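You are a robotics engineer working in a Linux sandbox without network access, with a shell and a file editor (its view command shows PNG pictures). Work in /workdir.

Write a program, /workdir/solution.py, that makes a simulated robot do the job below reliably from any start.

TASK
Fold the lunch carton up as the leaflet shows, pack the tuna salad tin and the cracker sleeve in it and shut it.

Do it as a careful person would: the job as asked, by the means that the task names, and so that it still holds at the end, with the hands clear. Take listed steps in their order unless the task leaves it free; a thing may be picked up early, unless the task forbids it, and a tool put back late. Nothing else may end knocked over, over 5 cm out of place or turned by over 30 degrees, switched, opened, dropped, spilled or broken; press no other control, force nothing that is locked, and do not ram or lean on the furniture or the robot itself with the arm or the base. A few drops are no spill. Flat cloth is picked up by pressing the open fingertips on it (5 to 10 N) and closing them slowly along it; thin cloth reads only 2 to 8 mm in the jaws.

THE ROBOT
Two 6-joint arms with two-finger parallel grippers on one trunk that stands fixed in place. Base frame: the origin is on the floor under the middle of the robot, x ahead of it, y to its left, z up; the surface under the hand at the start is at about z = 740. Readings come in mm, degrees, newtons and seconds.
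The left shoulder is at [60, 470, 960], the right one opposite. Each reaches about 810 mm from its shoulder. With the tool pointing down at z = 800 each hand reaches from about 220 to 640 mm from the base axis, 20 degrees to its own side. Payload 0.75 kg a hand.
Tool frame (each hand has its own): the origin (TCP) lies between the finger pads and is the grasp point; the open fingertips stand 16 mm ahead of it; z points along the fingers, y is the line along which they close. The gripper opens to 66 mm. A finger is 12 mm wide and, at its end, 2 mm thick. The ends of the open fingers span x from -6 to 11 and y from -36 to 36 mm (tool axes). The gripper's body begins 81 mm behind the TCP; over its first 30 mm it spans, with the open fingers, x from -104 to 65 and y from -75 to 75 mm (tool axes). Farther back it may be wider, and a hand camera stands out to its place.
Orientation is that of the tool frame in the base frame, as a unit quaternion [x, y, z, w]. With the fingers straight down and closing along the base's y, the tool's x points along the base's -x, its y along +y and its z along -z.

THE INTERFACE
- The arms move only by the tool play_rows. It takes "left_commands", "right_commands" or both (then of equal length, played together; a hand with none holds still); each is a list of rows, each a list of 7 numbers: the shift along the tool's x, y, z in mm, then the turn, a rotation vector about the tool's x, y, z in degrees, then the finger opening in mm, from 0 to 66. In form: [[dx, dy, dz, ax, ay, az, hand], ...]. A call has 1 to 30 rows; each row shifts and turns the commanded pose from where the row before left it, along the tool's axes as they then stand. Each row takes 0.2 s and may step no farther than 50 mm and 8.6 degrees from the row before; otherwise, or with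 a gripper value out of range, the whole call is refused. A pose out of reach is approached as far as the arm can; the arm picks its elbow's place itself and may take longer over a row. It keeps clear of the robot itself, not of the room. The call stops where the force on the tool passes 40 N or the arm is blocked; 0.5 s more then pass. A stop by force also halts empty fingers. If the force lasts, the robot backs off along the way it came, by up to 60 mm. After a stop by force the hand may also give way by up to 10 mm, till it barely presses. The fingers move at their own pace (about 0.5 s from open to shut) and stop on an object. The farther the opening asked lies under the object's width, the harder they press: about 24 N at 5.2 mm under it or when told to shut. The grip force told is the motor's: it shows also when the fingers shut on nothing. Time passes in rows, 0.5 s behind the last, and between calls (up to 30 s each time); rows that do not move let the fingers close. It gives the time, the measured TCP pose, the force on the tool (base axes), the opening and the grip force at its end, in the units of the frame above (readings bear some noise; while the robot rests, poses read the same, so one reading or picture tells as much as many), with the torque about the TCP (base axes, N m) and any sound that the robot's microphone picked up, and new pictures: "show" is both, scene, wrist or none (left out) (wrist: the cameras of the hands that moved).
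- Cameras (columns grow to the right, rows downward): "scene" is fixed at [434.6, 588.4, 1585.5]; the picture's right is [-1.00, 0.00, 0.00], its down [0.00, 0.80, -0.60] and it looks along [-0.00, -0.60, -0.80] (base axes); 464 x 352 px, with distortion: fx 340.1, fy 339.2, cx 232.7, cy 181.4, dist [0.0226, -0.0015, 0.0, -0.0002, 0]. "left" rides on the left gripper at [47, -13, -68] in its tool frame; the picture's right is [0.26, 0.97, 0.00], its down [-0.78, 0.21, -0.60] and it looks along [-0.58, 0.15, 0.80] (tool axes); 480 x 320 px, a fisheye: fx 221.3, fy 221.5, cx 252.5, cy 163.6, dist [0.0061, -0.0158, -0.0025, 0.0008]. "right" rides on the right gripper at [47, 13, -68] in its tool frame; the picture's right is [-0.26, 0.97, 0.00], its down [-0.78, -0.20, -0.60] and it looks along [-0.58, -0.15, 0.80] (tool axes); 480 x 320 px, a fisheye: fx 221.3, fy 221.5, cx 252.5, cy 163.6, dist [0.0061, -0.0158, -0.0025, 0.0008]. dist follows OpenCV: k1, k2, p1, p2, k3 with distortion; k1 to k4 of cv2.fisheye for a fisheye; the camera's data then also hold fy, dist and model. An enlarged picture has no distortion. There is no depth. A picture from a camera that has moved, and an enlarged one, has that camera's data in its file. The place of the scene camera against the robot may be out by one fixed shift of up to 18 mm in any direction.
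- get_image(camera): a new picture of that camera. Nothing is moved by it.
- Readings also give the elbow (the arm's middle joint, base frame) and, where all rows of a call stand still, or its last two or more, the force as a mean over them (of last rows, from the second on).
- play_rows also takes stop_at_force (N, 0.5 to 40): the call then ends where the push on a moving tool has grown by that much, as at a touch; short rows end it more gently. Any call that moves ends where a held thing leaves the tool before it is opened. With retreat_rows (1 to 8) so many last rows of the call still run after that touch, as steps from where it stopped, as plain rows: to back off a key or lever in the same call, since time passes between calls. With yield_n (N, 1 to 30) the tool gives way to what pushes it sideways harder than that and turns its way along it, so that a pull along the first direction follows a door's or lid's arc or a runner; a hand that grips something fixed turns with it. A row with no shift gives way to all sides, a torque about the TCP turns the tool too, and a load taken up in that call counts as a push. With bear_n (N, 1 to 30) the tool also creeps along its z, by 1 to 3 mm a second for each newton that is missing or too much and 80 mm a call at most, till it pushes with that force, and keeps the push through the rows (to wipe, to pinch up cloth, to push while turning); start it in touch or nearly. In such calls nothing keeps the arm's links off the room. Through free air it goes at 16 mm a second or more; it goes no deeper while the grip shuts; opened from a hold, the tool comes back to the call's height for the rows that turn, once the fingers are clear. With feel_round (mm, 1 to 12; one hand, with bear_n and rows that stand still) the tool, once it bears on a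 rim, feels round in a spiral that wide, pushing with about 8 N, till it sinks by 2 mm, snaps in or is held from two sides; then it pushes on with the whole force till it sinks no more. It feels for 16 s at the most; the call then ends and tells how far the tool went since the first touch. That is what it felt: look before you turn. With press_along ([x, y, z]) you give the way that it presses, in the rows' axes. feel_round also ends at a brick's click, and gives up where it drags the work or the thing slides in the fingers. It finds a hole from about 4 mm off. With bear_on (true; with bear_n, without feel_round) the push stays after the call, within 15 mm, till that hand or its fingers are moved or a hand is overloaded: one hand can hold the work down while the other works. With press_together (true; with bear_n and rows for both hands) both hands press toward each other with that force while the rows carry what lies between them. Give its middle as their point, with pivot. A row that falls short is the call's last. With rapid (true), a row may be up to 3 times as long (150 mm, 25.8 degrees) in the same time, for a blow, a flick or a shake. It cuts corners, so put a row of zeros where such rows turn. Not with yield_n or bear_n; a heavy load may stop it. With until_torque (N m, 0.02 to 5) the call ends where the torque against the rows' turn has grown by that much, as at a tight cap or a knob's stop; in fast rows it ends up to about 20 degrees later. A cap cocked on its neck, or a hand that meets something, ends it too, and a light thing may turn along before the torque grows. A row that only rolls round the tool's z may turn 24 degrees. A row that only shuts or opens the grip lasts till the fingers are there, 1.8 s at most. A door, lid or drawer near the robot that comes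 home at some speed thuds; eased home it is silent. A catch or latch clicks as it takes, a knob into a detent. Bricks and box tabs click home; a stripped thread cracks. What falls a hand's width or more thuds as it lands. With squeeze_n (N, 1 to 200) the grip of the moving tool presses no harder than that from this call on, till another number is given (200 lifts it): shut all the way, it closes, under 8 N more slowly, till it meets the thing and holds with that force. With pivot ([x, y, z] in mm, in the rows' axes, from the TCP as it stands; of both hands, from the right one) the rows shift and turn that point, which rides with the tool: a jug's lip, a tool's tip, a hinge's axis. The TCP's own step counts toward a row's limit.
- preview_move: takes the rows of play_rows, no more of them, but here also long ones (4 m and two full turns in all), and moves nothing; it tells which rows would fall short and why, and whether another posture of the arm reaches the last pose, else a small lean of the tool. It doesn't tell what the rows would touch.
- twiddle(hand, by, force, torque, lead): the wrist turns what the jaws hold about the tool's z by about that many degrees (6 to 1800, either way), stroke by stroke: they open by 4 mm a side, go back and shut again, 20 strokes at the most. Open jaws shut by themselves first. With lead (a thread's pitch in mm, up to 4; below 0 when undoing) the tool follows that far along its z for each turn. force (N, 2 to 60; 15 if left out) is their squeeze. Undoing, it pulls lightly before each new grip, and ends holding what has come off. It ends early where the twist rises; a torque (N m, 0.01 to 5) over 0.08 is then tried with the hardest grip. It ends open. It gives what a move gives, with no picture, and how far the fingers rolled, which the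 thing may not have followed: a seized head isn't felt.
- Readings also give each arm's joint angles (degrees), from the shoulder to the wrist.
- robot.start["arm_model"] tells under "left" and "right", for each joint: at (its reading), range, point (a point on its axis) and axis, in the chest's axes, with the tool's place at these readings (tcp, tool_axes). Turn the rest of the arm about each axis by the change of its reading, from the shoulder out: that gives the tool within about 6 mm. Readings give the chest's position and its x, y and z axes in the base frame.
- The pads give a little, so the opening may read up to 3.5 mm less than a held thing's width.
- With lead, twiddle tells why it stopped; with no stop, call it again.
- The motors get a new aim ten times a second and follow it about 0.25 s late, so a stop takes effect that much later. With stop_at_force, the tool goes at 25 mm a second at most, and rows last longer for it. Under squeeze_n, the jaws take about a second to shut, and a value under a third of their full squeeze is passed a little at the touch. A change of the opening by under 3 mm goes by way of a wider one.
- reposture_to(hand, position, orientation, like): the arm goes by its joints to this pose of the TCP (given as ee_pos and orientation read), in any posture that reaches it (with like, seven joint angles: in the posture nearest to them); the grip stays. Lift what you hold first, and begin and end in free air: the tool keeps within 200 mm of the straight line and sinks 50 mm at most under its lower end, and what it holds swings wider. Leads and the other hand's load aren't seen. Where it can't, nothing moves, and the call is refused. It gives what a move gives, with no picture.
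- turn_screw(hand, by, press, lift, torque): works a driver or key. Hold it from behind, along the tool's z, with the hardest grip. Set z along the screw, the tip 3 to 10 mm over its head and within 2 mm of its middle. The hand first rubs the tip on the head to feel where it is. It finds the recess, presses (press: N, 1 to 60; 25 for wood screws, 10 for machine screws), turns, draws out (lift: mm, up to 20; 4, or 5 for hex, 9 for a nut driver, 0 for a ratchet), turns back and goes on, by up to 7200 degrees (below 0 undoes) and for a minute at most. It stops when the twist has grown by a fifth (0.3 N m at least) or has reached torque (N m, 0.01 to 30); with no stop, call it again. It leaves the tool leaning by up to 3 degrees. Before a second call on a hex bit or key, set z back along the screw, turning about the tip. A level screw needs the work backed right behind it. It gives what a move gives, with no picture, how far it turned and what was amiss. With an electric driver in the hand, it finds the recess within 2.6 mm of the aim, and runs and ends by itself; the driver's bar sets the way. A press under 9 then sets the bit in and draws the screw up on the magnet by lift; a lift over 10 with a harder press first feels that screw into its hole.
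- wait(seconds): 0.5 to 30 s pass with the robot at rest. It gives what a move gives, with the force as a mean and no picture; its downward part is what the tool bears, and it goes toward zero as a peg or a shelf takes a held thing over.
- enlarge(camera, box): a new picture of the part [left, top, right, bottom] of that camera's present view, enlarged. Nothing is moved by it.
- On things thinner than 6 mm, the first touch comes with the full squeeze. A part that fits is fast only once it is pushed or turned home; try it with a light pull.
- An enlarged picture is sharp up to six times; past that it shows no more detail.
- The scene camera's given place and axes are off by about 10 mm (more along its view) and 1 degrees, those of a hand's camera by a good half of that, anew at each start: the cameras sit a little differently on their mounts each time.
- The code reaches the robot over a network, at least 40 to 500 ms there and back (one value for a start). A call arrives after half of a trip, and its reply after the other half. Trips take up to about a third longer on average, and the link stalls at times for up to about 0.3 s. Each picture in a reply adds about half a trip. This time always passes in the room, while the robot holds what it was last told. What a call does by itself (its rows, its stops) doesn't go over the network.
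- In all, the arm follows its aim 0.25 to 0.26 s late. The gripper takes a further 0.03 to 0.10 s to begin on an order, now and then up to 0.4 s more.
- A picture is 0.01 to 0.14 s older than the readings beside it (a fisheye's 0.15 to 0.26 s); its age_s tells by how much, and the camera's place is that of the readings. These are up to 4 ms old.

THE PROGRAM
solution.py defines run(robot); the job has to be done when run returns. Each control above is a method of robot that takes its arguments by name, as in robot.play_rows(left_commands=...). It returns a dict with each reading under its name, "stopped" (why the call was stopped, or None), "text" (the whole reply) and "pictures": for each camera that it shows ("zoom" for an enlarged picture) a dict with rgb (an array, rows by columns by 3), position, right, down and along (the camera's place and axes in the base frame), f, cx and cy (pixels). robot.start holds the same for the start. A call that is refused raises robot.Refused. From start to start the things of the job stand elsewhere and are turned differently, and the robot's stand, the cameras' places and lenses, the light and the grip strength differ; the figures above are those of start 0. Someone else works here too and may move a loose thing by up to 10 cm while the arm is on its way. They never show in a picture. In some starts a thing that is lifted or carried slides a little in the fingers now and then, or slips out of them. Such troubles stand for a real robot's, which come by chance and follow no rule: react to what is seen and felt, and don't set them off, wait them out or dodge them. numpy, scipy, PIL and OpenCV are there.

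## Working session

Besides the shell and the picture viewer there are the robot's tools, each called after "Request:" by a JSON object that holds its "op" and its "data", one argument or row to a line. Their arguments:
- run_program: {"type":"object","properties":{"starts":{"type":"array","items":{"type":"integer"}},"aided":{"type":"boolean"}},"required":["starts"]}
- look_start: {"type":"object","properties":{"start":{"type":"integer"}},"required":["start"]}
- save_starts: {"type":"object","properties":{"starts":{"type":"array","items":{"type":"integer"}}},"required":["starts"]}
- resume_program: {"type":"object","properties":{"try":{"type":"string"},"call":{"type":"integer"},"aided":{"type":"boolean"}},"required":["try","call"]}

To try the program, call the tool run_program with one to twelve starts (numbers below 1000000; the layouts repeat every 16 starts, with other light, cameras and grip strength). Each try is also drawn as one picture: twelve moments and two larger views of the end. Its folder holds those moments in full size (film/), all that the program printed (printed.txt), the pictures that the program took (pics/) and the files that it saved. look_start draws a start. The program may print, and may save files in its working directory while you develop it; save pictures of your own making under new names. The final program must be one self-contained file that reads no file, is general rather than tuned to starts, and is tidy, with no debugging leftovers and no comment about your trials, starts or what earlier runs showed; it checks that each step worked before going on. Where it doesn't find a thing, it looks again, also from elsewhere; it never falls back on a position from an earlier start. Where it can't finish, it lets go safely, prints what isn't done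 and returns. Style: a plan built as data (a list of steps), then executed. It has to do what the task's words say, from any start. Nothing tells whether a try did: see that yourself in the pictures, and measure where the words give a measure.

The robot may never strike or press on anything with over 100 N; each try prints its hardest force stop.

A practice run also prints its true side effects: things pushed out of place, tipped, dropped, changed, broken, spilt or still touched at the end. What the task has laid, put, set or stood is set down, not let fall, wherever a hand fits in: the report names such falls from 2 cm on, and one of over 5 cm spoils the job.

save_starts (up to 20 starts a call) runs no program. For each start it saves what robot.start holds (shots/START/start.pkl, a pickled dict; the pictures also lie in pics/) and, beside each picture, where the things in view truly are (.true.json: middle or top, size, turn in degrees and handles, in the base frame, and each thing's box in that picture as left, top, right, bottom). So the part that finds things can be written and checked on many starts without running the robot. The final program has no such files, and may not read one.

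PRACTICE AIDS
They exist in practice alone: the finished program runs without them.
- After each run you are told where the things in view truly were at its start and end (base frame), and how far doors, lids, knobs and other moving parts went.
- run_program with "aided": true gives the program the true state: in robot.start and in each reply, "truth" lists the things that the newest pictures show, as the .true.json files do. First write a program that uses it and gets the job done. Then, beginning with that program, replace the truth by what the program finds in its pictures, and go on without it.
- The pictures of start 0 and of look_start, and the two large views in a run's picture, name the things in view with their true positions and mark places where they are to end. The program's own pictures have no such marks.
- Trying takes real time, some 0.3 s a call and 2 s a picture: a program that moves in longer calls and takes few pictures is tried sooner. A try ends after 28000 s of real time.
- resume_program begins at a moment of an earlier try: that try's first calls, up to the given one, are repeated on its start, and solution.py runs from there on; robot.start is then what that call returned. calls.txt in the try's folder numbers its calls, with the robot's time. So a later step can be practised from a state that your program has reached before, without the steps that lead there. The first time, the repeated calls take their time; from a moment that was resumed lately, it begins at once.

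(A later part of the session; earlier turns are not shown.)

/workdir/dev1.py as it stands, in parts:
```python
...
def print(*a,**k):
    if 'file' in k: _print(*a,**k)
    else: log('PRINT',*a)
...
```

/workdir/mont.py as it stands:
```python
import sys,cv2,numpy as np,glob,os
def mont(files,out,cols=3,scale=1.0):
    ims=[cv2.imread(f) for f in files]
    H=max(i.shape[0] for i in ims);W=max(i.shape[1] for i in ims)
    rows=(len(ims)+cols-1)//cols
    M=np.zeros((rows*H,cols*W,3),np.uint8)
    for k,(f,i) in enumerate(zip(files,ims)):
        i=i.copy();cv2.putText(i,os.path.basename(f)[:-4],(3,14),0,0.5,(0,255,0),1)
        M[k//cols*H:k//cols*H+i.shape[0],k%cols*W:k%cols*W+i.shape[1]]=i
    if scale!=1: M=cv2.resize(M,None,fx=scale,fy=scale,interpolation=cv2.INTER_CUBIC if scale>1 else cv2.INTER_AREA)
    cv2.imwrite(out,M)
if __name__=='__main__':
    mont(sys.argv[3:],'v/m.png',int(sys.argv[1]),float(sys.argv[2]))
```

```bash
cd /workdir; cat src/c_vision.py
```

```text
# ------------------------------------------------------------------ vision
# One state vector holds all that is estimated: for each arm its joint offsets, its camera's mount and its
# base; the scene camera's error; the carton's x, y and heading; and the angle of every crease.

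ARM = {"left": slice(0, 15), "right": slice(15, 30)}
SCENE, PLACE, FOLDS = slice(30, 36), slice(36, 39), slice(39, 39 + len(NAMES))
ARM_DOUBT = [0.7, 0.6, 0.6, 2.2, 2.2, 2.2, 5, 5, 5, 0.4, 0.4, 0.4, 4, 4, 4]
CAMERA_DOUBT = 2 * ARM_DOUBT + [12, 12, 14, 1, 1, 1]
VIEW_DOUBT = np.array([0.5, 0.5, 0.5, 0.12, 0.12, 0.12])
WOOD_TINT = np.float32([1.24, 1.01, 0.75])
BEARINGS = 12
ALL_PANELS = np.ones(len(NAMES), bool)


def sample(image, pixels):
    grid = pixels.reshape(len(pixels), -1, 2).astype(np.float32)
    return cv2.remap(image, grid[..., 0], grid[..., 1], cv2.INTER_LINEAR).reshape(*pixels.shape[:-1], -1)


def blur(image, width):
    return cv2.GaussianBlur(image, (0, 0), width)


def white_balance(rgb):
    """Gains that take a camera's colour cast out, going by the wood and card that fill much of its picture."""
    rgb = blur(rgb.astype(np.float32), 1.5)
    warmth = (rgb[..., 0] + 12) / (rgb[..., 2] + 12)
    wood = np.median(rgb[warmth > np.percentile(warmth, 70)], axis=0)
    return WOOD_TINT * wood.mean() / wood


def twists(axes, pivots, origin):
    """Shift of the origin and turn for one degree about each axis, as columns."""
    return np.r_[np.radians(np.cross(axes, origin - pivots)).T, axes.T]


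def free_twists(axes, pivot, origin):
    """The same for a body that may shift along three axes and turn about them."""
    return np.c_[np.r_[axes, np.zeros((3, 3))], twists(axes.T, pivot, origin)]


def edge_strength(slopes, normal, raised):
    """How clearly card ends here: by its tint against the table and, where it is raised, by any shading."""
    across = slopes[..., 0::2] * normal[..., :1] + slopes[..., 1::2] * normal[..., 1:]
    askew = abs(slopes[..., 0::2] * normal[..., 1:] - slopes[..., 1::2] * normal[..., :1])
    return np.maximum(np.maximum(-across[..., 0] - 0.5 * askew[..., 0], 0) / 0.015,
                      raised * (abs(across[..., 1]) - askew[..., 1]) / 0.02)


class View:
    """A picture, the joint angles that it was taken at, and its crisp edges outside the robot's own parts."""

    def __init__(self, camera, picture, joints=None, gains=1):
        self.camera, self.picture, self.joints = camera, picture, joints
        self.eye = np.array(picture["position"], float)
        self.axes = np.c_[picture["right"], picture["down"], picture["along"]]
        self.colour = np.log(blur(picture["rgb"].astype(np.float32), 0.7) * gains + 12)
        red, green, blue = cv2.split(self.colour)
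        robot = (red - blue < 0.3) & (red < 4.8)
        robot = cv2.morphologyEx(robot.astype(np.uint8), cv2.MORPH_OPEN, np.ones((6, 6)))
        self.clear = cv2.erode(1 - robot, np.ones((9, 9)), borderValue=0).astype(np.float32)
        slopes = np.dstack([cv2.Sobel(channel, -1, *way) * self.clear / 8
                            for channel in (3 * green - 2 * red, green) for way in ((1, 0), (0, 1))])
        self.slopes = np.clip(slopes - blur(slopes, 3), np.minimum(slopes, 0), np.maximum(slopes, 0))
        self.maps = np.array([[self.edge_map(2 * np.pi * k / BEARINGS, raised) for k in range(BEARINGS)]
                              for raised in (0, 1)])

    def edge_map(self, bearing, raised):
        """At half size: how much more of an edge with this normal lies near each pixel than around it."""
        strength = edge_strength(self.slopes, np.float32([np.cos(bearing), np.sin(bearing)]), raised) ** 2
        strength = cv2.pyrDown(strength / (1 + strength))
        return np.pad((blur(strength, 0.9) - blur(strength, 5))[1:-1, 1:-1], 1)

    def pixels(self, local):
        """Where points given in the camera's axes show."""
        lens = self.picture
        k = lens.get("dist", np.zeros(5))
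        radius = np.hypot(local[..., :1], local[..., 1:2]) + 1e-6
        if lens.get("model") == "fisheye":
            spread = np.minimum(np.arctan2(radius, local[..., 2:]), 1.5)
            spread = spread * np.polyval([*k[::-1], 1], spread ** 2)
        else:
            spread = radius / np.maximum(local[..., 2:], 1)
            spread = spread * np.polyval([k[4], k[1], k[0], 1], spread ** 2)
        return local[..., :2] * (spread / radius) * [lens["f"], lens.get("fy", lens["f"])] + [lens["cx"], lens["cy"]]

    def support(self, pixels, normal, raised):
        """The edge maps' values at these pixels."""
        bearing = np.rint(np.arctan2(normal[:, 1], normal[:, 0]) * BEARINGS / 2 / np.pi).astype(int)
        cell = np.clip(np.rint(pixels / 2).astype(int), 0, np.array(self.maps.shape[:1:-1]) - 1)
        return self.maps[raised.astype(int), bearing % BEARINGS, cell[..., 1], cell[..., 0]]


def carton_frame(state):
    x, y, heading = state[PLACE]
    return turn(Z, heading), np.array([x, y, TABLE])


def camera_of(view, state):
    """True place and axes of a view's camera, and how each state entry moves the carton against it."""
    origin, motion = carton_frame(state)[1], np.zeros((6, len(state)))
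    motion[:, PLACE] = np.eye(6)[:, [0, 1, 5]]
    if view.camera == "scene":
        motion[:, SCENE] = -free_twists(np.eye(3), view.eye, origin)
        return view.eye + state[SCENE][:3], turn(state[SCENE][3:], 1) @ view.axes, motion
    offsets, mount_shift, mount_turn, base = np.split(state[ARM[view.camera]], [6, 9, 12])
    read_tcp, read_tool = forward(view.camera, view.joints)[:2]
    tcp, tool, points, axes = forward(view.camera, view.joints + offsets)
    eye = tcp + base + tool @ ((view.eye - read_tcp) @ read_tool + mount_shift)
    motion[:, ARM[view.camera]] = -np.c_[twists(axes, points + base, origin),
                                         free_twists(tool, eye, origin), np.eye(6, 3)]
    return eye, tool @ turn(mount_turn, 1) @ read_tool.T @ view.axes, motion


class Outline:
    """The carton's edges as they should show in a view."""

    def __init__(self, view, state):
        self.view, self.origin = view, carton_frame(state)[1]
        self.eye, self.axes, self.motion = camera_of(view, state)
        self.frames = panel_frames(state[FOLDS], *carton_frame(state))
        edges = visible_edges(self.eye, state[FOLDS], *self.frames)
        far = np.linalg.norm(edges[1] - self.eye, axis=1) > 70
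        self.panel, self.point, along, out = (column[far] for column in edges)
        self.pixel = self.project(self.point)
        along, out = (self.project(self.point + way) - self.pixel for way in (along, out))
        self.tangent = unit(along)
        self.normal = self.tangent[:, ::-1] * [1, -1]
        self.normal *= np.sign((out * self.normal).sum(1, keepdims=True))
        self.spacing = 4 * np.linalg.norm(along, axis=1)
        self.length = np.minimum(self.spacing / 3, 1)
        self.raised, self.clear = self.point[:, 2] > TABLE + 8, sample(view.clear, self.pixel)[:, 0]

    def project(self, points):
        return self.view.pixels((points - self.eye) @ self.axes)

    def strengths(self, steps):
        """How strong an edge the picture shows so many pixels across each edge point."""
        line = self.pixel[:, None] + steps[:, None] * self.normal[:, None]
        slopes = sum(sample(self.view.slopes, line + k * self.tangent[:, None]) for k in (-3, -1, 1, 3)) / 4
        return edge_strength(slopes, self.normal[:, None], self.raised[:, None])

    def score(self, panels):
        """How well the picture bears out these panels' edges; edges that cover each other count once."""
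        other = cKDTree(self.pixel).query(self.pixel, min(12, len(self.pixel)))[1]
        across, along, alike = (abs(np.einsum("nki,ni->nk", vectors, way)) for vectors, way in (
            (self.pixel[other] - self.pixel[:, None], self.normal),
            (self.pixel[other] - self.pixel[:, None], self.tangent), (self.tangent[other], self.tangent)))
        crowd = ((across < 2.5) * (alike > 0.9) * np.maximum(8 - along, 0) * self.spacing[other]).sum(1) / 64
        odds = self.strengths(np.linspace(-1.5, 1.5, 4)).max(1) ** 2
        return (odds / (1.5 + odds) - 0.4 * self.clear) @ (panels[self.panel] * self.length / np.maximum(crowd, 1))

    def scores(self, changes, panels):
        """Scores of the given panels after each of many changes of the state that fold nothing."""
        pick = np.flatnonzero(panels[self.panel])[::3]
        twist = changes @ self.motion.T
        turns = Rotation.from_rotvec(twist[:, 3:], degrees=True).as_matrix()
        moved = (self.point[pick] - self.origin) @ turns.transpose(0, 2, 1) + self.origin + twist[:, None, :3]
        return self.view.support(self.project(moved), self.normal[pick], self.raised[pick]) @ self.length[pick]

    def offsets(self, width):
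        """How far across each edge point the picture's edge lies, and how surely there is one."""
        steps = np.linspace(-3 * width - 1, 3 * width + 1, 19)
        odds = self.strengths(steps) ** 3
        odds = odds / (1 + odds * width ** 3 / 200) * np.exp(-steps ** 2 / 2 / width ** 2) * (steps[1] - steps[0])
        total = odds.sum(1) + 1e-9
        return odds @ steps / total, total / (total + 3)

    def agreement(self):
        """Length of the edges that are found where they should be, and of all that are in clear view."""
        offset, sure = self.offsets(1.2)
        return np.array([sure * (abs(offset) < 1.5), self.clear]) @ self.length

    def equations(self, width, panels):
        """Normal equations for the change of state that takes the outline to the picture's edges."""
        offset, sure = self.offsets(width)
        weight = panels[self.panel] * self.length * sure / (1 + (2 * offset / width) ** 2) / width ** 2
        slope = np.stack([((self.project(self.point + 0.1 * way) - self.pixel) * self.normal).sum(1) / 0.1
                          for way in np.eye(3)], 1)
        by_twist = np.c_[slope, np.radians(np.cross(self.point - self.origin, slope))]
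        rotations, shifts = self.frames
        creases = twists(np.einsum("nij,nj->ni", rotations, CREASE_AXIS),
                         np.einsum("nij,nj->ni", rotations, CREASE_POINT) + shifts, self.origin)
        rows = by_twist @ self.motion
        rows[:, FOLDS] = by_twist @ creases * CARRIED[self.panel]
        slack = by_twist @ free_twists(np.eye(3), self.eye, self.origin) * VIEW_DOUBT
        weighed = weight[:, None] * rows
        weighed -= weight[:, None] * slack @ np.linalg.solve(slack.T * weight @ slack + np.eye(6), slack.T @ weighed)
        return weighed.T @ rows, weighed.T @ offset


def total_score(views, state, panels=ALL_PANELS):
    return sum(Outline(view, state).score(panels) for view in views)


def refine(views, state, prior, covariance, widths, panels=ALL_PANELS):
    """Draws the outline onto the pictures' edges, ever more narrowly; gives the state and its covariance."""
    for width in widths:
        information, pull = map(sum, zip(*(Outline(view, state).equations(width, panels) for view in views)))
        posterior = covariance @ np.linalg.inv(np.eye(len(state)) + information @ covariance)
        state = prior + posterior @ (1.3 * pull + information @ (state - prior))
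    return state, posterior


def best_places(views, state, covariance, draws, panels, count):
    """The best few of many states drawn around this one, with the folds left as they are."""
    random, outlines = np.random.default_rng(0), [Outline(view, state) for view in views]
    values, vectors = np.linalg.eigh(covariance[:FOLDS.start, :FOLDS.start])
    spread = np.pad((vectors * np.sqrt(abs(values)))[:, values > 1e-6].T, ((0, 0), (0, len(NAMES))))

    def drawn(centre, reach, size):
        changes = centre + random.uniform(-reach, reach, (size, len(spread))) @ spread
        scores = sum(outline.scores(changes, panels) for outline in outlines)
        return scores.max(), changes[scores.argmax()]

    found = [drawn(drawn(0, 2, 400)[1], 4 / draws ** (1 / 3), 100) for _ in range(draws // 400)]
    return [state + change for _, change in sorted(found, key=lambda pair: -pair[0])[:count]]


def best_folds(views, state, searches):
    """The state with one crease after the other at the angle in its range that suits the pictures best."""
    for crease, (low, high) in searches:
        options = np.tile(state, (int((high - low) / 3) + 2, 1))
        options[1:, FOLDS.start + crease] = np.linspace(low, high, len(options) - 1)
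        state = max(options, key=lambda option: total_score(views, option))
    return state


class World:
    """What is known of the arms' errors and of the carton."""

    def __init__(self):
        self.state = np.zeros(FOLDS.stop)
        self.state[PLACE] = 360, 0, 0
        self.ranges = np.zeros((len(NAMES), 2))

    def tool(self, hand, q):
        errors = self.state[ARM[hand]]
        tcp, axes = forward(hand, q + errors[:6])[:2]
        return tcp + errors[12:], axes

    def postures(self, hand, tcp, axes):
        errors = self.state[ARM[hand]]
        q, astray = inverse(hand, tcp - errors[12:], axes)
        return q - errors[:6], astray

    def assume(self, ranges):
        """Takes creases to stand in these ranges."""
        for name, limits in ranges.items():
            self.ranges[NAMES.index(name)], self.state[FOLDS][NAMES.index(name)] = limits, np.mean(limits)

    def agreement(self, views, state):
        found, shown = sum(Outline(view, state).agreement() for view in views)
        return found / max(shown, 40)

    def calibrate(self, views):
        """Learns the arms' and cameras' errors from pictures of the flat blank; gives the views that fit."""
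        doubt = np.diag(np.r_[CAMERA_DOUBT, 20, 20, 2, np.zeros(len(NAMES))] ** 2)
        state, covariance, fitting = self.state, doubt, []
        for view in 2 * views:
            if view not in fitting:
                starts = [state] + best_places([view], state, covariance, 4000, ALL_PANELS, 4)
                fits = [refine([view], start, state, covariance, (5, 4, 3, 3, 2, 2, 1.5, 1.2)) for start in starts]
                fit = max(fits, key=lambda fit: total_score([view], fit[0]))
                if self.agreement([view], fit[0]) > 0.4:
                    state, covariance = fit
                    fitting.append(view)
        if fitting:
            self.state = refine(fitting, state, self.state, doubt, (2, 1.5, 1.2, 1.2, 1.2))[0]
        return fitting

    def locate(self, views, reach, expected):
        """Finds the carton within reach mm. Its creases stay in their ranges, but for those that were just worked
        on and are expected in new ones. Gives the state, the ranges from now on, and how well the pictures agree.
        """
        worked, ranges = [NAMES.index(name) for name in expected], self.ranges.copy()
        hoped, firm = np.reshape(list(expected.values()), (-1, 2)), ~CARRIED[:, worked].any(1)

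        def belief():
            doubts = np.r_[np.zeros(PLACE.start), reach / 2, reach / 2, reach / 5, np.ptp(ranges, 1) / 6]
            return np.r_[self.state[:FOLDS.start], ranges.mean(1)], np.diag(doubts ** 2)

        def partly_folded(share):
            start = state.copy()
            start[FOLDS][worked] += share * (hoped.mean(1) - start[FOLDS][worked])
            return best_folds(views, start, [(crease, (-21, 120)) for crease in worked])

        starts = best_places(views, self.state, belief()[1], max(1200, int(5 * reach ** 2)), firm, 3)
        fits = [refine(views, start, *belief(), (3, 2, 1.5), firm)[0] for start in [self.state] + starts]
        state = max(fits, key=lambda fit: total_score(views, fit, firm))
        state = best_folds(views, state, [(k, ranges[k]) for k in np.flatnonzero(firm & (np.ptp(ranges, 1) > 15))])
        state = max(map(partly_folded, (1, 0.5, 0)[:2 * len(worked) - 1]), key=lambda fit: total_score(views, fit))
        for crease, (low, high) in zip(worked, hoped):
            angle = state[FOLDS][crease]
            ranges[crease] = (low, high) if low - 5 < angle < high + 5 else (angle - 10, angle + 10)
        state = refine(views, state, *belief(), (3, 2, 2, 1.5, 1.2, 1.2))[0]
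        return state, ranges, self.agreement(views, state)


Item = namedtuple("Item", "name size blue")
TIN, SLEEVE = Item("tuna salad tin", (82, 52, 18), True), Item("cracker sleeve", (80, 48, 18), False)


def likeness(view, item):
    """For each pixel: 1 on the item's colour, -1 on wood or card, about 0 on pale print, glare and the robot."""
    red, green, blue = cv2.split(view.colour)
    wood = (view.clear > 0) & (red - blue > 0.3)
    yellow, ruddy, light = (channel - np.median(channel[wood]) for channel in (green - blue, red - green, green))
    glare = np.clip(light + ruddy - 0.15, 0, 0.45)
    orange = np.minimum(yellow - 0.17 + glare / 2, light + 0.9)
    own = np.clip((blue - red - 0.3 if item.blue else orange) / 0.08, -1, 1)
    pale = np.clip(np.minimum(light - 0.2, -2 * ruddy - 0.05) / 0.08, -1, 0.2)
    like = np.maximum(own, pale)
    return np.where(like > 0, like, like * view.clear)


def box_outline(view, camera, item, axes, centre):
    """Silhouette of an item in a view."""
    grid = np.stack(np.meshgrid(*[np.linspace(-0.5, 0.5, n) for n in (7, 5, 2)]), -1).reshape(-1, 3)
    points = (grid * item.size) @ axes.T + centre
    return cv2.convexHull(view.pixels((points - camera[0]) @ camera[1]).astype(np.float32))[:, 0]


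def fit_box(view, camera, item, placed, start):
    """The numbers for which placed(numbers) covers the item's pixels best, and how well it does (to 1)."""
    sums = np.cumsum(likeness(view, item), axis=1)

    def cover(numbers):
        corners = box_outline(view, camera, item, *placed(numbers))
        sides = np.roll(corners, -1, 0) - corners
        points = corners[:, None] + np.linspace(0.05, 0.95, 10)[:, None] * sides[:, None] - [0.5, 0]
        points[..., 0] = np.minimum(points[..., 0], sums.shape[1] - 1)
        return sample(sums, points)[..., 0].mean(1) @ sides[:, 1], cv2.contourArea(corners) + 1

    best = minimize(lambda numbers: np.dot([-1, 0.15], cover(numbers)), start, method="Nelder-Mead",
                    options={"initial_simplex": start + 5 * np.eye(4, 3), "xatol": 0.1, "fatol": 1}).x
    return best, np.divide(*cover(best))


def item_lying(view, camera, item, height, middle, reach):
    """x, y and heading of an item that lies at this height within reach of the middle, and how sure that is."""
    span = np.arange(-reach - 60, reach + 60, 3.0)
    ground = np.stack(np.meshgrid(span + middle[0], span + middle[1], [height + item.size[2] / 2]), -1)[:, :, 0]
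    plan = sample(likeness(view, item), view.pixels((ground - camera[0]) @ camera[1]))[..., 0]
    stencil = np.stack(np.meshgrid(*2 * [np.arange(-60, 61, 3.0)]), -1)
    options = []
    for heading in range(-90, 90, 10):
        outside = (abs(stencil @ turn(Z, heading)[:2, :2]) - np.array(item.size[:2]) / 2).max(-1)
        _, match, _, (column, row) = cv2.minMaxLoc(
            cv2.matchTemplate(plan, np.float32(1.5 * (outside < 0) - 0.5 * (outside < 15)), cv2.TM_CCORR))
        options.append((match, *ground[row + 20, column + 20, :2], heading))
    return fit_box(view, camera, item, lambda n: (turn(Z, n[2]), [*n[:2], ground[0, 0, 2]]), max(options)[1:])
```

```bash
cd /workdir; sed -n 1,330p src/e_steps.py
```

```text
# ------------------------------------------------------------ the workplace

class Hinge:
    """A crease: a point on it, the panel's way when flat and when square, and the way along it to the hand."""

    def __init__(self, point, flat, square, side, facing=1):
        self.point, self.flat, self.square, self.side, self.facing = point, flat, square, side, facing

    def out(self, angle):
        return np.cos(np.radians(angle)) * self.flat + np.sin(np.radians(angle)) * self.square

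    def at(self, angle, radius, inward=0.0):
        return self.point + radius * self.out(angle) + inward * self.out(angle + 90)

    def next_crease(self, angle, radius):
        """The parallel crease at the panel's far end."""
        return Hinge(self.at(angle, radius), self.out(angle), self.out(angle + 90), self.side, self.facing)

    def side_crease(self, angle, radius, facing=1):
        """The crease up the panel's side."""
        return Hinge(self.at(angle, radius), self.side, self.out(angle + 90), self.out(angle), facing)

    def pose(self, point, plane, lean, gap, finger=0, push=(0, 0, 0)):
        """Jaws parallel to a panel at angle plane; their middle, or the tip of finger -1 or 1, at the point."""
        c, s = np.cos(np.radians(lean)), np.sin(np.radians(lean))
        z = -c * self.out(plane) - s * self.side
        x = self.facing * (c * self.side - s * self.out(plane))
        return Pose(point - finger * gap / 2 * self.out(plane + 90), np.c_[x, np.cross(z, x), z], gap, push)


class Job(Arms):
    """The arms at work on the carton: where things are, looking, and which hand holds what."""

    def __init__(self, robot):
        super().__init__(robot, World())
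        self.way_down, self.picked = {}, set()
        self.middle = 0.0
        self.gains = {camera: white_balance(picture["rgb"]) for camera, picture in robot.start["pictures"].items()}

    @property
    def heading(self):
        return self.world.state[PLACE][2]

    def fold(self, name):
        return self.world.state[FOLDS][NAMES.index(name)]

    def at(self, u, v, z, hand="left"):
        """A point of the carton's frame, with v counted toward the given hand."""
        axes, origin = carton_frame(self.world.state)
        return origin + axes @ [u, v * SIGN[hand], z]

    def ahead(self):
        return turn(Z, self.heading)[:, 0]

    def aside(self, hand):
        return turn(Z, self.heading)[:, 1] * SIGN[hand]

    def spot(self, hand, point, azimuth, tilt, roll, gap):
        """A pose in the carton's frame, given for the left hand and mirrored for the right one."""
        return Pose(self.at(*point, hand), aim(self.heading + azimuth * SIGN[hand], tilt, roll * SIGN[hand]), gap)

    def wall(self, hand, name, v, facing=1):
        end = 1 if name == "back" else -1
        return Hinge(self.at(end * WALL_U, v, HALF_CARD, hand), end * self.ahead(), Z, self.aside(hand), facing)

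    def lid(self, hand, v, back, facing=1):
        return self.wall(hand, "back", v, facing).next_crease(back, WALL_HEIGHT)

    def side(self, hand, u, z=HALF_CARD, facing=1):
        return Hinge(self.at(u, SIDE_V, z, hand), self.aside(hand), Z, -self.ahead(), facing)

    def view(self, hand):
        self.wait(0.5)
        return View(hand, self.robot.get_image(camera=hand)["pictures"][hand], self.joints(hand), self.gains[hand])

    def scene_view(self):
        """The table in front of the robot as the fixed camera sees it with both arms out of the way."""
        self.travel({hand: Pose((330, 480 * SIGN[hand], 900), aim(0, 0), OPEN) for hand in HANDS})
        whole = View("scene", self.robot.start["pictures"]["scene"])
        corners = whole.pixels(([[x, y, TABLE] for x in (190, 650) for y in (-270, 320)] - whole.eye) @ whole.axes)
        box = np.clip([corners.min(0), corners.max(0)], 0, np.array(whole.clear.shape[::-1]) - 1)
        picture = self.robot.enlarge(camera="scene", box=box.ravel().tolist())["pictures"]["zoom"]
        return View("scene", picture, gains=self.gains["scene"])

    def withdraw(self, *hands, v=135):
        """Takes hands to where they overlook the carton from their own side."""
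        self.travel({hand: self.spot(hand, (-10, v, 190), -90, 14, 0, OPEN) for hand in hands})

    def look(self, expected=None, hands=HANDS):
        """Measures the carton through the hands' cameras, given the ranges hoped for of creases just worked on."""
        views = [self.view(hand) for hand in hands]
        for reach, enough in ((14, 0.55), (110, 0.33)):
            state, ranges, agreement = self.world.locate(views, reach, expected or {})
            if agreement > enough:
                self.world.state, self.world.ranges = state, ranges
                return
        raise Trouble("the carton isn't to be seen where it should be")

    def let_go(self, *hands, v=135):
        """Ends the holds of these hands and withdraws them."""
        for hand in hands:
            pose, hold = self.goal[hand].but(), self.holds.pop(hand, None)
            if hold in ("front wall", "lid"):
                self.go(hand, pose)
                self.go(hand, pose.but(gap=40))
                self.go(hand, pose.back(80, 40))
            elif hold:
                self.go(hand, pose.but(15 * Z), pose.but(30 * Z).back(80))
        self.withdraw(*hands, v=v)

    def back_off(self):
        """After trouble: sets down what is carried, opens the hands and takes them back the way they point."""
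        holds, self.holds = self.holds, {}
        self.anchor()
        self.drop_goals()
        for hand in sorted(HANDS, key=holds.__contains__):
            with suppress(Trouble):
                if holds.get(hand) not in (None, "press", "lid") and self.opening(hand) > 1:
                    over, down = self.way_down[hand]
                    self.go(hand, self.goal[hand].but((over.tip - self.goal[hand].tip) * Z), over, down, step=15)
            with suppress(Trouble):
                self.go(hand, self.goal[hand].but(gap=max(self.opening(hand) + 8, 30)), squeeze_n=200)
                self.go(hand, self.goal[hand].but(10 * Z).back(70), step=20)
        self.withdraw(*HANDS)

    def grip(self, hand, pose, *later):
        """Slides the open jaws over a card's edge and shuts them on it."""
        self.choose_wrist(hand, pose.back(80), pose, *later)
        self.go(hand, pose.back(80, 44))
        self.go(hand, pose.but(gap=44), step=20)
        self.settle(hand)
        self.go(hand, pose.but(gap=0))
        if not 1 < self.opening(hand) < 6:
            raise Trouble(f"the {hand} hand did not get hold of the card")

    def press(self, hand, pose, force):
        """Holds the carton down with the fingertips."""
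        self.choose_wrist(hand, pose.but(30 * Z).back(70), pose)
        self.go(hand, pose.but(30 * Z).back(70), pose.but(9 * Z))
        self.settle(hand)
        self.go(hand, pose, pose.but(push=-force / 3 * Z), pose.but(push=-force * Z), step=3)
        self.holds[hand] = "press"

    def front_pose(self, hand, angle, lean):
        wall = self.wall(hand, "front", 35)
        return wall.pose(wall.at(angle, 43), angle, lean, 0)

    def hold_front(self, hand, x, heading, lean=35, force=16):
        """Grips the front wall, slides the carton to x and the heading, and holds it down there."""
        def moved(pose):
            swing = turn(Z, heading - self.heading)
            return Pose([x, self.middle, TABLE] + swing @ (pose.tip - self.at(0, 0, 0)), swing @ pose.axes, 0)

        if self.holds.get(hand) != "front wall":
            if self.holds:
                self.let_go(*HANDS)
                self.look()
            upright = self.front_pose(hand, 88, lean)
            self.grip(hand, self.front_pose(hand, self.fold("front"), lean),
                      moved(upright), moved(self.front_pose(hand, 45, lean)).but(60 * Z))
            self.go(hand, upright, step=5)
            self.holds[hand] = "front wall"
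        pose = moved(self.goal[hand])
        self.way_down[hand] = pose, pose
        self.go(hand, self.goal[hand].but(), pose, pose.but(push=-force * Z), step=10)
        self.world.state[PLACE] = x, self.middle, heading
        self.look()


# -------------------------------------------------------- finding the blank

# Points of the blank to look at, each with the hand's azimuth, tilt, roll and distance.
SURVEY = [((20, 20), -80, 20, 0, 210), ((60, 0), -110, 40, -40, 190), ((0, 60), -60, 50, -85, 160),
          ((-20, -40), -100, 20, -90, 140), ((120, 20), -35, 55, -20, 170), ((0, -70), -95, 55, 15, 150),
          ((40, 100), -120, 25, 50, 130), ((90, -20), -45, 15, 85, 150), ((-10, 0), -85, 50, 95, 170),
          ((20, 40), -110, 45, 150, 160), ((60, -30), -75, 55, 185, 180), ((30, 20), -20, 20, 160, 150)]


def find_blank(job):
    """Finds the flat blank, and uses it as a target to learn where hands and cameras truly are."""
    job.world = World()
    job.drop_goals()
    views = [job.scene_view()]
    job.world.state = job.world.locate(views, 130, {})[0]
    for hand in HANDS:
        for (x, y), azimuth, tilt, roll, distance in SURVEY:
            point = 390 + x, job.at(x, 0, 0)[1] + y * SIGN[hand], TABLE
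            pose = Pose(point, aim(azimuth * SIGN[hand], tilt, roll * SIGN[hand]), OPEN).back(distance)
            with suppress(Trouble):
                job.travel({hand: pose})
                views.append(job.view(hand))
        job.withdraw(hand, v=260)
    job.withdraw(*HANDS)
    last = [job.view(hand) for hand in HANDS]
    fitting = job.world.calibrate(views + last)
    cameras = [view.camera for view in fitting]
    if min(map(cameras.count, HANDS)) < len(SURVEY) * 2 / 3 or not set(last) <= set(fitting):
        raise Trouble("the pictures of the flat blank don't agree")
    job.world.assume({name: (-3, 3) for name in NAMES[1:]})


def square_blank(job):
    """Drags the blank square to the robot, between the two things that are to be packed."""
    right, left = sorted(find_item(job, item, hand)[1] for item, hand in zip((TIN, SLEEVE), HANDS))
    job.middle = np.clip(min(max(10, right + 280), (left + right) / 2), 0, 40)
    job.withdraw(*HANDS)
    job.look()
    target = np.array([382, job.middle, 0])

    def touching(lift, force):
        return {hand: [Pose(job.at(10 + np.clip(start[2] * SIGN[hand], -22, 22), 112, 4.5 + lift, hand),
                            aim(-90 * SIGN[hand], 35), 0, -force * Z)] for hand in HANDS}

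    for _ in range(5):
        start = job.world.state[PLACE].copy()
        if (abs(start - target) < [12, 15, 5]).all():
            return
        for hand, path in touching(0, 0).items():
            job.choose_wrist(hand, *path)
        job.move(touching(130, 0))
        job.move(touching(15, 0))
        job.move(touching(0, 0), step=4)
        for share in np.linspace(0, 1.15, 6):
            job.world.state[PLACE] = start + share * (target - start)
            job.move(touching(0, 6), step=8)
        job.move(touching(30, 0), step=10)
        job.withdraw(*HANDS)
        job.look()
    raise Trouble("the blank won't slide")


# --------------------------------------------------------- folding the tray
# Card keeps only a good half of a fold, so each crease is bent far beyond square.

def scoop_front(job, hand):
    """Presses a fingertip against the flat front wall's cut edge and lifts the wall by friction."""
    wall, hold, lean = job.wall(hand, "front", 30), job.goal[OTHER[hand]], 47

    def tip(angle, radius):
        return wall.pose(wall.at(angle, radius), 80 + 0.6 * angle, lean, OPEN, -1)

    def braced(poses, step):
        job.move({hand: poses, OTHER[hand]: [hold.but(push=hold.push - p.push * [0.8, 0.8, 0]) for p in poses]}, step)

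    start = tip(0, 69).but(3 * Z)
    job.choose_wrist(hand, start.but(70 * Z), *(tip(angle, 62) for angle in (0, 25, 50, 75)))
    job.go(hand, start.but(70 * Z), start.but(12 * Z))
    job.settle(hand)
    job.go(hand, start, start.but(push=-5 * Z), step=3)
    height = 3 + job.miss(hand)[2]

    def lifting(angle, lift):
        return tip(angle, 62).but(height * wall.out(90 + 0.6 * angle),
                                  push=lift * wall.out(angle + 90) - 12 * wall.out(angle))

    braced(3 * [lifting(0, -3)], 6)
    braced([lifting(angle, 4) for angle in range(5, 76, 10)], 8)
    braced([tip(45, 87), tip(45, 87).back(70)], 15)


def raise_front(job, hand):
    """Scoops the wall off the table while the other hand holds the blank down, and pushes it over."""
    job.press(OTHER[hand], job.spot(OTHER[hand], (30, 0, 5), -120, 45, -30, 0), 22)
    job.look()
    for _ in range(4):
        if job.fold("front") < 16:
            scoop_front(job, hand)
            job.withdraw(hand)
            job.look({"front": (16, 45)})
    wall, start = job.wall(hand, "front", 22), job.fold("front")
    if start < 16:
        raise Trouble("the front wall stays flat")

    def pushing(angle, force=0):
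        point = wall.at(angle, 62, -HALF_CARD) - 14 * wall.out(max(80, angle))
        return wall.pose(point, 80, 40, OPEN, -1, force * wall.out(angle + 90))

    job.choose_wrist(hand, pushing(start), pushing(157))
    job.go(hand, pushing(start).but(10 * wall.flat + 40 * Z))
    job.go(hand, pushing(start).but(10 * wall.flat), pushing(start), step=12)
    job.go(hand, *(pushing(angle, 3) for angle in np.linspace(start + 10, 157, 10)), step=10)
    job.wait(20)
    job.world.assume({f"{side} front ear": (-34, 6) for side in HANDS})
    job.go(hand, *(pushing(angle) for angle in np.linspace(140, 70, 5)), pushing(70).back(60), step=15)
    job.let_go(*HANDS)


def raise_back(job):
    """Tips the blank up by its front wall, puts a finger under the lid and sweeps it over."""
    job.hold_front("right", 370, 20, lean=50, force=0)
    wall, hold, aside = job.wall("left", "back", 42), job.goal["right"], job.aside("left")

    def under(angle, radius=179, tilt=58):
        axes = aim(job.heading - 85, tilt, -90)
        lower_pad = wall.at(angle, radius, np.interp(angle, [10, 90, 135], [-18, -8, -4]))
        return Pose(lower_pad - OPEN / 2 * axes[:, 1], axes, OPEN)

    start = max(10, job.fold("back") - 8)
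    sweep = [under(angle) for angle in np.linspace(start, 130, 12)]
    sweep += [under(138, 179, 25), under(140, 110, 25), under(142, 52, 25)]
    job.choose_wrist("left", sweep[0].but(60 * aside + 50 * Z), *sweep[::2])
    job.go("left", sweep[0].but(70 * aside + 90 * Z), sweep[0].but(60 * aside))
    if start == 10:
        job.go("right", job.front_pose("right", 46, 50).but(35 * Z), step=8)
    job.go("left", sweep[0], step=15)
    job.go("right", hold, step=8)
    job.let_go("right")
    job.press("right", job.spot("right", (10, 136, 5), -90, 45, 0, 0), 22)
    job.go("left", *sweep, step=16)
    job.go("left", under(153, 52, 25), step=3)
    job.wait(25)
    job.world.assume({f"{side} back ear": (-34, 10) for side in HANDS})
    job.go("left", under(140, 52, 25), under(135, 179, 25), under(125), under(100), under(75), step=20)
    job.go("left", under(75).but(120 * aside))
    job.let_go(*HANDS)


def fold_front_ear(job, hand):
    """Sweeps the ear round with one finger and pinches it flat against its wall."""
    job.hold_front(OTHER[hand], 396, -5 * SIGN[hand], force=22)
    ear = job.wall(hand, "front", EAR_V).side_crease(job.fold("front"), 38, -1)

    def sweeping(angle, force=0):
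        point = ear.at(angle, np.interp(angle, [20, 100, 170], [32, 26, 23]), -HALF_CARD)
        slant, clear = np.interp(angle, [0, 90, 170], [26, 22, 3]), np.interp(angle, [0, 40, 130, 176], [3, 11, 9, 4])
        gap = np.clip((point - ear.point) @ ear.out(90 - slant) + clear, 0, OPEN)
        return ear.pose(point, -slant, 23, gap, 1, force * ear.out(angle + 90))
```

```bash
cd /workdir; P=runs/096_start100/pics; python3 mont.py 3 1 $P/000_scene.png $P/004_zoom.png $P/009_left.png $P/012_left.png $P/017_left.png $P/021_left.png $P/048_right.png $P/052_right.png $P/056_right.png; cat mk1.py; cat off.py; ls $P | wc -l
```

```text
"""mk1.py [opt=..] [from=RUN:stepword] ; 'final' builds the plain file"""
import sys,pickle,base64,zlib,glob
def loadall(f):
    o=[]
    with open(f,'rb') as h:
        while True:
            try: o.append(pickle.load(h))
            except EOFError: return o
def source(): return ''.join(open(f).read() for f in sorted(glob.glob('/workdir/src/*.py')))
if __name__=='__main__':
    s=source();opt={};ck=None
    if sys.argv[1:]!=['final']:
        for a in sys.argv[1:]:
            k,v=a.split('=')
            if k=='from':
                r,w=v.split(':');c=[c for c in loadall(glob.glob(f'runs/{r}*/ckpt.pkl')[0]) if w in c['step']][0];c.setdefault('ranges',([l for l in loadall(glob.glob(f'runs/{r}*/looks.pkl')[0]) if l['n']>c['n']]+[{'ranges':0}])[0]['ranges']);print('resume',r,c['n'],c['step']);ck=base64.b64encode(zlib.compress(pickle.dumps(c)))
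            else: opt[k]=v.split(',') if k in('peek','cam') else v
        s+=open('dev1.py').read().replace('__OPT__',repr(opt)).replace('__CKPT__',repr(ck))
    open('solution.py','w').write(s)
"""offline job from a checkpoint"""
import sys,mk1,glob
exec(compile(mk1.source(),'sol','exec'))
np.set_printoptions(precision=0,suppress=True,linewidth=200)
def job_from(run,word):
    c=[c for c in mk1.loadall(glob.glob(f'runs/{run}*/ckpt.pkl')[0]) if word in c['step']][0]
    job=Job.__new__(Job);job.world=World();job.world.state=c.pop('state');job.__dict__.update(c);job.goal={h:Pose(*g) for h,g in c['goal'].items()}
    def play(tracks,**k):
        for h,t in tracks.items():
            if job.show: print(h,'astray',np.array([np.linalg.norm(rotvec(job.world.tool(h,q)[1].T@p.axes)) for q,p in t])[::job.show],'\n  j4',np.array([q[3] for q,p in t])[::job.show],'\n  j5',np.array([q[4] for q,p in t])[::job.show])
            for s in t: job.row(h,*s)
    job.play=play;job.show=0
    return job
256
```

View /workdir/v/m.png

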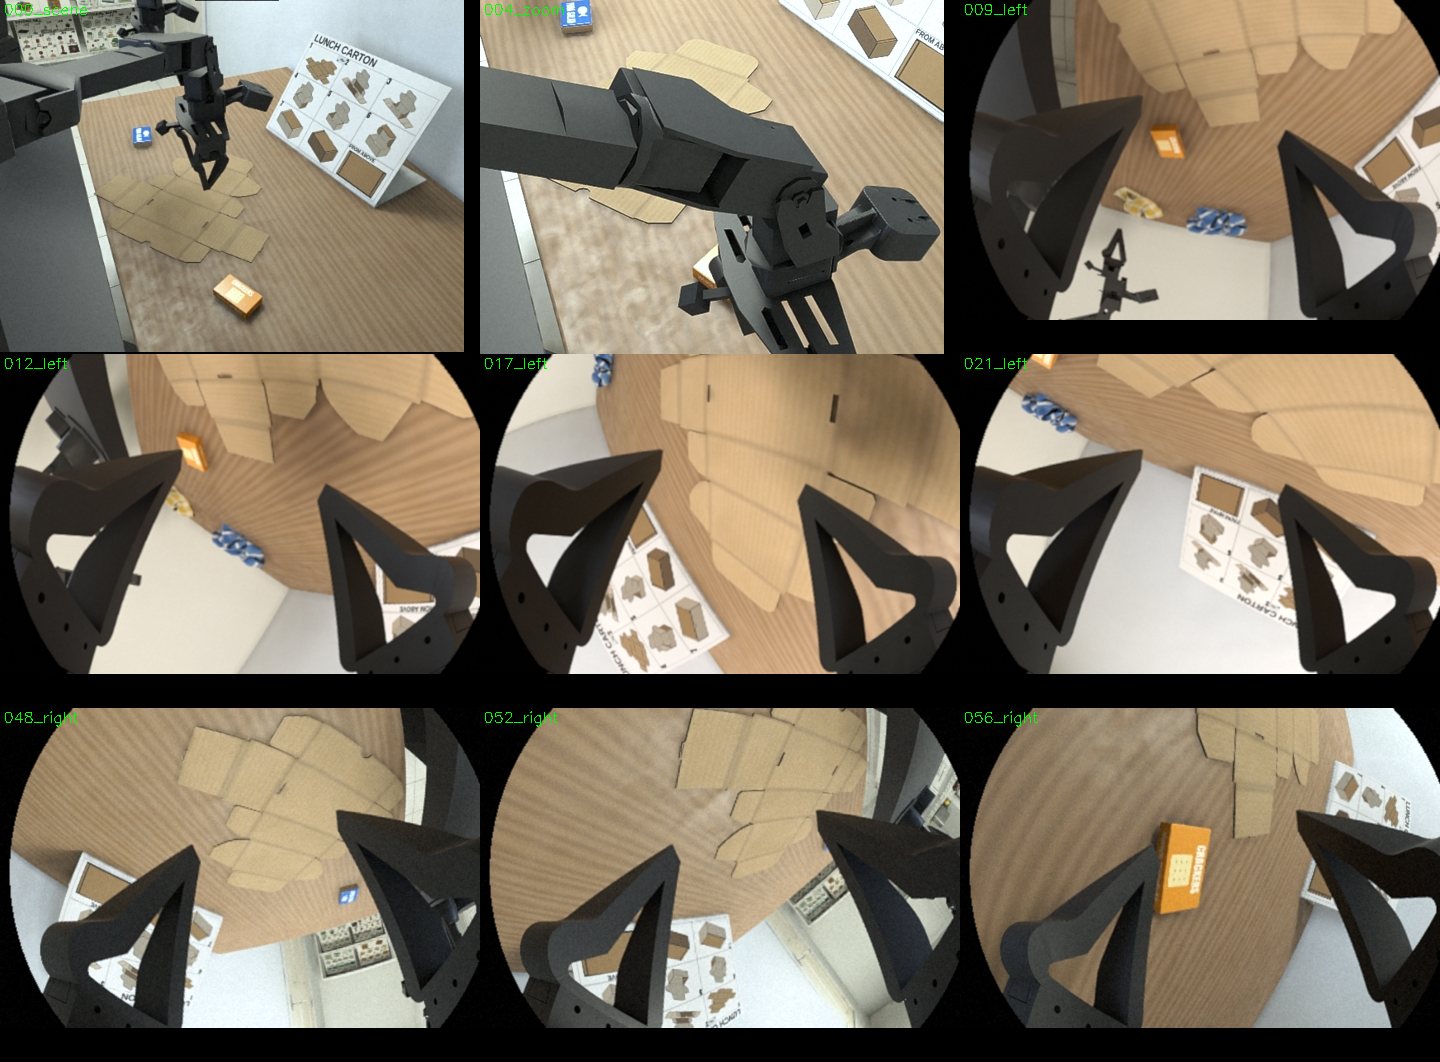

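```bash
cd /workdir; python3 - <<'E'
import json,glob,re
seen={}
for f in sorted(glob.glob('runs/*/pics/000_scene.json'))+sorted(glob.glob('shots/*/pics/000_scene.json')):
    m=re.search(r'start(\d+)',f) or re.search(r'shots/(\d+)',f)
    d=json.load(open(f)); seen[int(m.group(1))]=d
for k in sorted(seen): print(k,[round(x) for x in seen[k]['position']],end='; ')
E
python3 mont.py 5 0.6 runs/096_start10[0-9]/pics/00[3-6]_zoom.png; cat src/d_motion.py | sed -n 1,207p
```

```text
0 [435, 588, 1586]; 1 [430, -517, 1609]; 2 [237, 745, 1354]; 3 [324, -554, 1566]; 4 [286, -706, 1412]; 5 [-52, -698, 1848]; 6 [254, 701, 1384]; 7 [174, 744, 1358]; 8 [-41, 348, 1642]; 9 [168, 492, 1612]; 10 [55, -490, 1565]; 11 [55, 1036, 1557]; 12 [182, 664, 1468]; 13 [370, -682, 1490]; 14 [187, -693, 1486]; 15 [122, -396, 1622]; 17 [335, -653, 1472]; 21 [16, -359, 1650]; 23 [120, 1039, 1544]; 28 [364, 626, 1556]; 35 [29, -490, 1522]; 38 [314, 729, 1358]; 42 [69, 1028, 1533]; 43 [319, 802, 1375]; 100 [196, -695, 1392]; 101 [351, 811, 1384]; 102 [320, -650, 1462]; 103 [176, 666, 1468]; 104 [-514, 657, 2145]; 105 [313, -580, 1438]; 106 [47, 683, 1359]; 107 [253, 778, 1391]; 108 [176, 36, 2113]; 109 [334, -520, 1633]; 

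# ------------------------------------------------------------------ motion

FINGERTIP = np.array([2.0, 0.0, 16.0])
JOINT_LAG = np.array([0.25, 0.65, 0.41, 0.18, 0.05, 0.4])      # degrees that friction holds a joint back
JOINT_SAG = np.array([0.0, 0.17, 0.25, 0.9, 0.45, 0.0])        # degrees per N m of the arm's own weight
JOINT_STIFFNESS = np.array([1.7, 4.6, 4.1, 1.6, 1.7, 0.18])    # N m per degree
OPEN = 66.0


def sag(hand, q):
    """How far the joints droop under the arm's weight."""
    _, axes, points, joint_axes = forward(hand, q)
    torques = np.cross(joint_axes, points[3] + 47 * axes[:, 2] - points) @ (-9.3 * Z)
    torques[1] += np.cross(joint_axes[1], points[2] - points[1]) @ (-8.9 * Z)
    return JOINT_SAG * torques / 1000


class Pose:
    """Point between the fingertips, tool axes, finger opening and the force to push with."""

    def __init__(self, tip, axes, gap, push=(0, 0, 0)):
        self.tip, self.axes, self.gap, self.push = np.array(tip, float), axes, gap, np.array(push, float)

    def but(self, shift=(0, 0, 0), gap=None, push=(0, 0, 0)):
        return Pose(self.tip + shift, self.axes, self.gap if gap is None else gap, push)

    def back(self, distance, gap=None):
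        return self.but(-distance * self.axes[:, 2], gap)

    def toward(self, other, share):
        axes = self.axes @ turn(rotvec(self.axes.T @ other.axes), share)
        return Pose(self.tip + share * (other.tip - self.tip), axes, other.gap,
                    self.push + share * (other.push - self.push))


class Arms:
    """Moves the fingertips to true poses, allowing for the arms' errors and their joints' lag."""

    def __init__(self, robot, world):
        self.robot, self.world, self.reply = robot, world, robot.start
        self.command, self.aimed, self.goal, self.entry, self.rolls, self.holds = {}, {}, {}, {}, {}, {}
        self.lead = {hand: np.zeros(6) for hand in HANDS}
        self.trim = {hand: np.zeros(6) for hand in HANDS}
        self.gap = {hand: min(OPEN, self.opening(hand)) for hand in HANDS}
        self.clicked = False
        self.anchor()
        self.drop_goals()

    def joints(self, hand):
        return joints_of(self.reply, hand)

    def opening(self, hand):
        return self.reply[hand + "_finger_gap"]

    def pose(self, hand):
        tcp, axes = self.world.tool(hand, self.joints(hand))
        return Pose(tcp + axes @ FINGERTIP, axes, self.gap[hand])

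    def miss(self, hand):
        return self.pose(hand).tip - self.goal[hand].tip

    def note(self, reply):
        self.reply = reply
        self.clicked |= "click" in reply["text"]

    def wait(self, seconds):
        self.note(self.robot.wait(seconds=seconds))

    def anchor(self):
        """Commands the present poses outright, so that later rows count from known ones."""
        for hand in HANDS:
            q = self.joints(hand)
            tcp, axes = self.command[hand] = forward(hand, q - sag(hand, q))[:2]
            with suppress(self.robot.Refused):
                self.note(self.robot.reposture_to(
                    hand=hand, position=tcp.tolist(), orientation=Rotation.from_matrix(axes).as_quat().tolist(),
                    like=list(self.reply[hand + "_joint angles"])))

    def drop_goals(self):
        self.entry.clear()
        for hand in HANDS:
            self.aimed[hand], self.goal[hand], self.rolls[hand] = self.joints(hand), self.pose(hand), JOINT_RANGE[3]

    def ways(self, hand, poses):
        """For each pose, the joint angles along the straight way to it.

        Of all the wrist's courses, this is the calmest: where the wrist is almost straight, the tool points a
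        little astray rather than the forearm swinging round.
        """
        free = hand in self.entry
        q = self.entry.pop(hand, self.aimed[hand])[None]
        cost, layers, ends = np.zeros(1), [], [0]
        for begin, end in zip([self.goal[hand], *poses], poses):
            length = np.linalg.norm(rotvec(begin.axes.T @ end.axes)) / 10 + np.linalg.norm(end.tip - begin.tip) / 80
            for share in np.linspace(0, 1, 2 if free else int(length) + 2)[1:]:
                pose, last = begin.toward(end, share), q
                q, astray = self.world.postures(hand, pose.tip - pose.axes @ FINGERTIP, pose.axes)
                roll, spin = (abs(q[:, None, k] - last[:, k]) for k in (3, 5))
                total = cost + (np.maximum(roll, spin) / 2 if free else 0.03 * roll ** 2 + 1e6 * (spin > 180))
                room = np.minimum(q - JOINT_RANGE[:, 0], JOINT_RANGE[:, 1] - q)
                cost = (total.min(1) + astray ** 2 + np.maximum(35 - room[:, 3:].min(1), 0) * (4 if free else 1)
                        + 1e6 * ((room.min(1) < 0) | (astray > 14)))
                layers.append((q, total.argmin(1)))
            free = False
            ends.append(len(layers))
        cost += 2 * astray ** 2 + 5 * abs(q[:, 3] - np.clip(q[:, 3], *self.rolls[hand]))
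        if cost.min() > 1e6:
            raise Trouble(f"the {hand} hand can't work at {poses[-1].tip.round()}")
        track, best = [self.aimed[hand]], cost.argmin()
        for q, links in reversed(layers):
            track.insert(1, q[best])
            best = links[best]
        return [np.array(track[first:last + 1]) for first, last in zip(ends, ends[1:])]

    def choose_wrist(self, hand, *poses):
        """Picks the wrist's posture for work through these poses; it changes over on the way to its next pose."""
        if abs(self.joints(hand) - self.aimed[hand]).max() > 45:
            self.aimed[hand] = self.joints(hand)
        self.entry[hand], self.rolls[hand] = self.aimed[hand], JOINT_RANGE[3]
        track = np.vstack(self.ways(hand, poses))[1:]
        self.entry[hand], self.rolls[hand] = track[0], (track[:, 3].min() - 35, track[:, 3].max() + 35)

    def stations(self, hand, way, begin, end, count):
        """Joint angles and poses that take the tip along a straight line while the wrist goes its way."""
        for share in np.arange(1, count + 1) / count:
            pose = begin.toward(end, share)
            q = np.array([np.interp(share, np.linspace(0, 1, len(way)), angles) for angles in way.T])
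            for _ in range(4):
                tcp, axes = self.world.tool(hand, q)
                points, joint_axes = forward(hand, q)[2:]
                levers = np.cross(joint_axes[:3], pose.tip - points[:3]).T
                q[:3] += np.degrees(np.linalg.solve(levers, pose.tip - tcp - axes @ FINGERTIP))
            yield q, pose

    def row(self, hand, q, pose):
        """The row that commands these joint angles, plus what it takes to push as the pose asks."""
        self.lead[hand] = np.clip(self.lead[hand] + 4 * (q - self.aimed[hand]), -JOINT_LAG, JOINT_LAG)
        tcp, axes, points, joint_axes = forward(hand, q)
        torques = np.cross(joint_axes, tcp + axes @ FINGERTIP - points) @ pose.push / 1000
        tcp, axes = forward(hand, q + self.lead[hand] + self.trim[hand] - sag(hand, q)
                            + torques / JOINT_STIFFNESS)[:2]
        last_tcp, last_axes = self.command[hand]
        self.command[hand], self.aimed[hand], self.goal[hand] = (tcp, axes), q, pose
        if abs(pose.gap - self.gap[hand]) > 3:
            self.gap[hand] = min(pose.gap, OPEN)
        return [float(x) for x in (*((tcp - last_tcp) @ last_axes), *rotvec(last_axes.T @ axes), self.gap[hand])]

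    def play(self, tracks, **options):
        """Plays the hands' stations. Card that slides out of the fingers stops a call, but not the move."""
        while any(tracks.values()):
            rows = {hand + "_commands": [self.row(hand, *station) for station in track[:30]]
                    for hand, track in tracks.items()}
            size = np.array(list(rows.values()))
            rapid = (np.linalg.norm(size[..., :3], axis=-1).max() > 49
                     or np.linalg.norm(size[..., 3:6], axis=-1).max() > 8.5)
            self.note(self.robot.play_rows(**rows, **options, **({"rapid": True} if rapid else {})))
            slid = re.search(r"stopped in row (\d+).*left the tool", self.reply["text"])
            stopped = self.reply["stopped"] or ("short by" in self.reply["text"] and "a pose was out of reach")
            lost = [hold for hand, hold in self.holds.items() if hold != "press" and self.opening(hand) < 0.8]
            if stopped or lost:
                self.anchor()
                if lost or not slid:
                    self.drop_goals()
                    raise Trouble(f"the {lost[0]} slipped out of the fingers" if lost else stopped)
            tracks = {hand: track[min(int(slid[1]), len(track) - 1) if slid else 30:] for hand, track in tracks.items()}
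            if slid:
                count = max(map(len, tracks.values()))
                tracks = {hand: tracks.get(hand, count * [(self.aimed[hand], self.goal[hand])]) for hand in HANDS}

    def move(self, paths, step=35.0, **options):
        """Moves hands through their poses, the n-th poses of both together, by step mm a row."""
        length = max(map(len, paths.values()))
        legs, tracks = {}, {hand: [] for hand in paths}
        for hand, path in paths.items():
            path = [*path, *length * path[-1:]][:length]
            legs[hand] = list(zip(self.ways(hand, path), [self.goal[hand], *path], path))
        for together in zip(*legs.values()):
            count = max(max(np.linalg.norm(end.tip - begin.tip) / step, abs(np.diff(way.T)).max() * (len(way) - 1) / 7)
                        for way, begin, end in together)
            for hand, leg in zip(paths, together):
                tracks[hand] += self.stations(hand, *leg, int(count) + 1)
        self.play(tracks, **options)

    def go(self, hand, *poses, **options):
        self.move({hand: poses}, **options)

    def travel(self, poses):
        """Takes hands through free air to a pose each."""
        for hand, pose in poses.items():
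            self.choose_wrist(hand, pose)
        if poses:
            self.move({hand: [pose] for hand, pose in poses.items()})

    def settle(self, hand):
        """Nudges a free hand on until it reads at its goal."""
        for _ in range(3):
            if np.linalg.norm(self.miss(hand)) < 1:
                break
            error = self.aimed[hand] - self.joints(hand)
            onward = np.sign(error) == np.sign(self.lead[hand])
            turning = ~onward & (abs(error) > 0.12)
            self.trim[hand] = (self.trim[hand] + error * onward) * ~turning
            self.lead[hand][turning] = (np.sign(error) * JOINT_LAG)[turning]
            self.play({hand: [(self.aimed[hand], self.goal[hand])]})
        self.trim[hand] = np.zeros(6)
```

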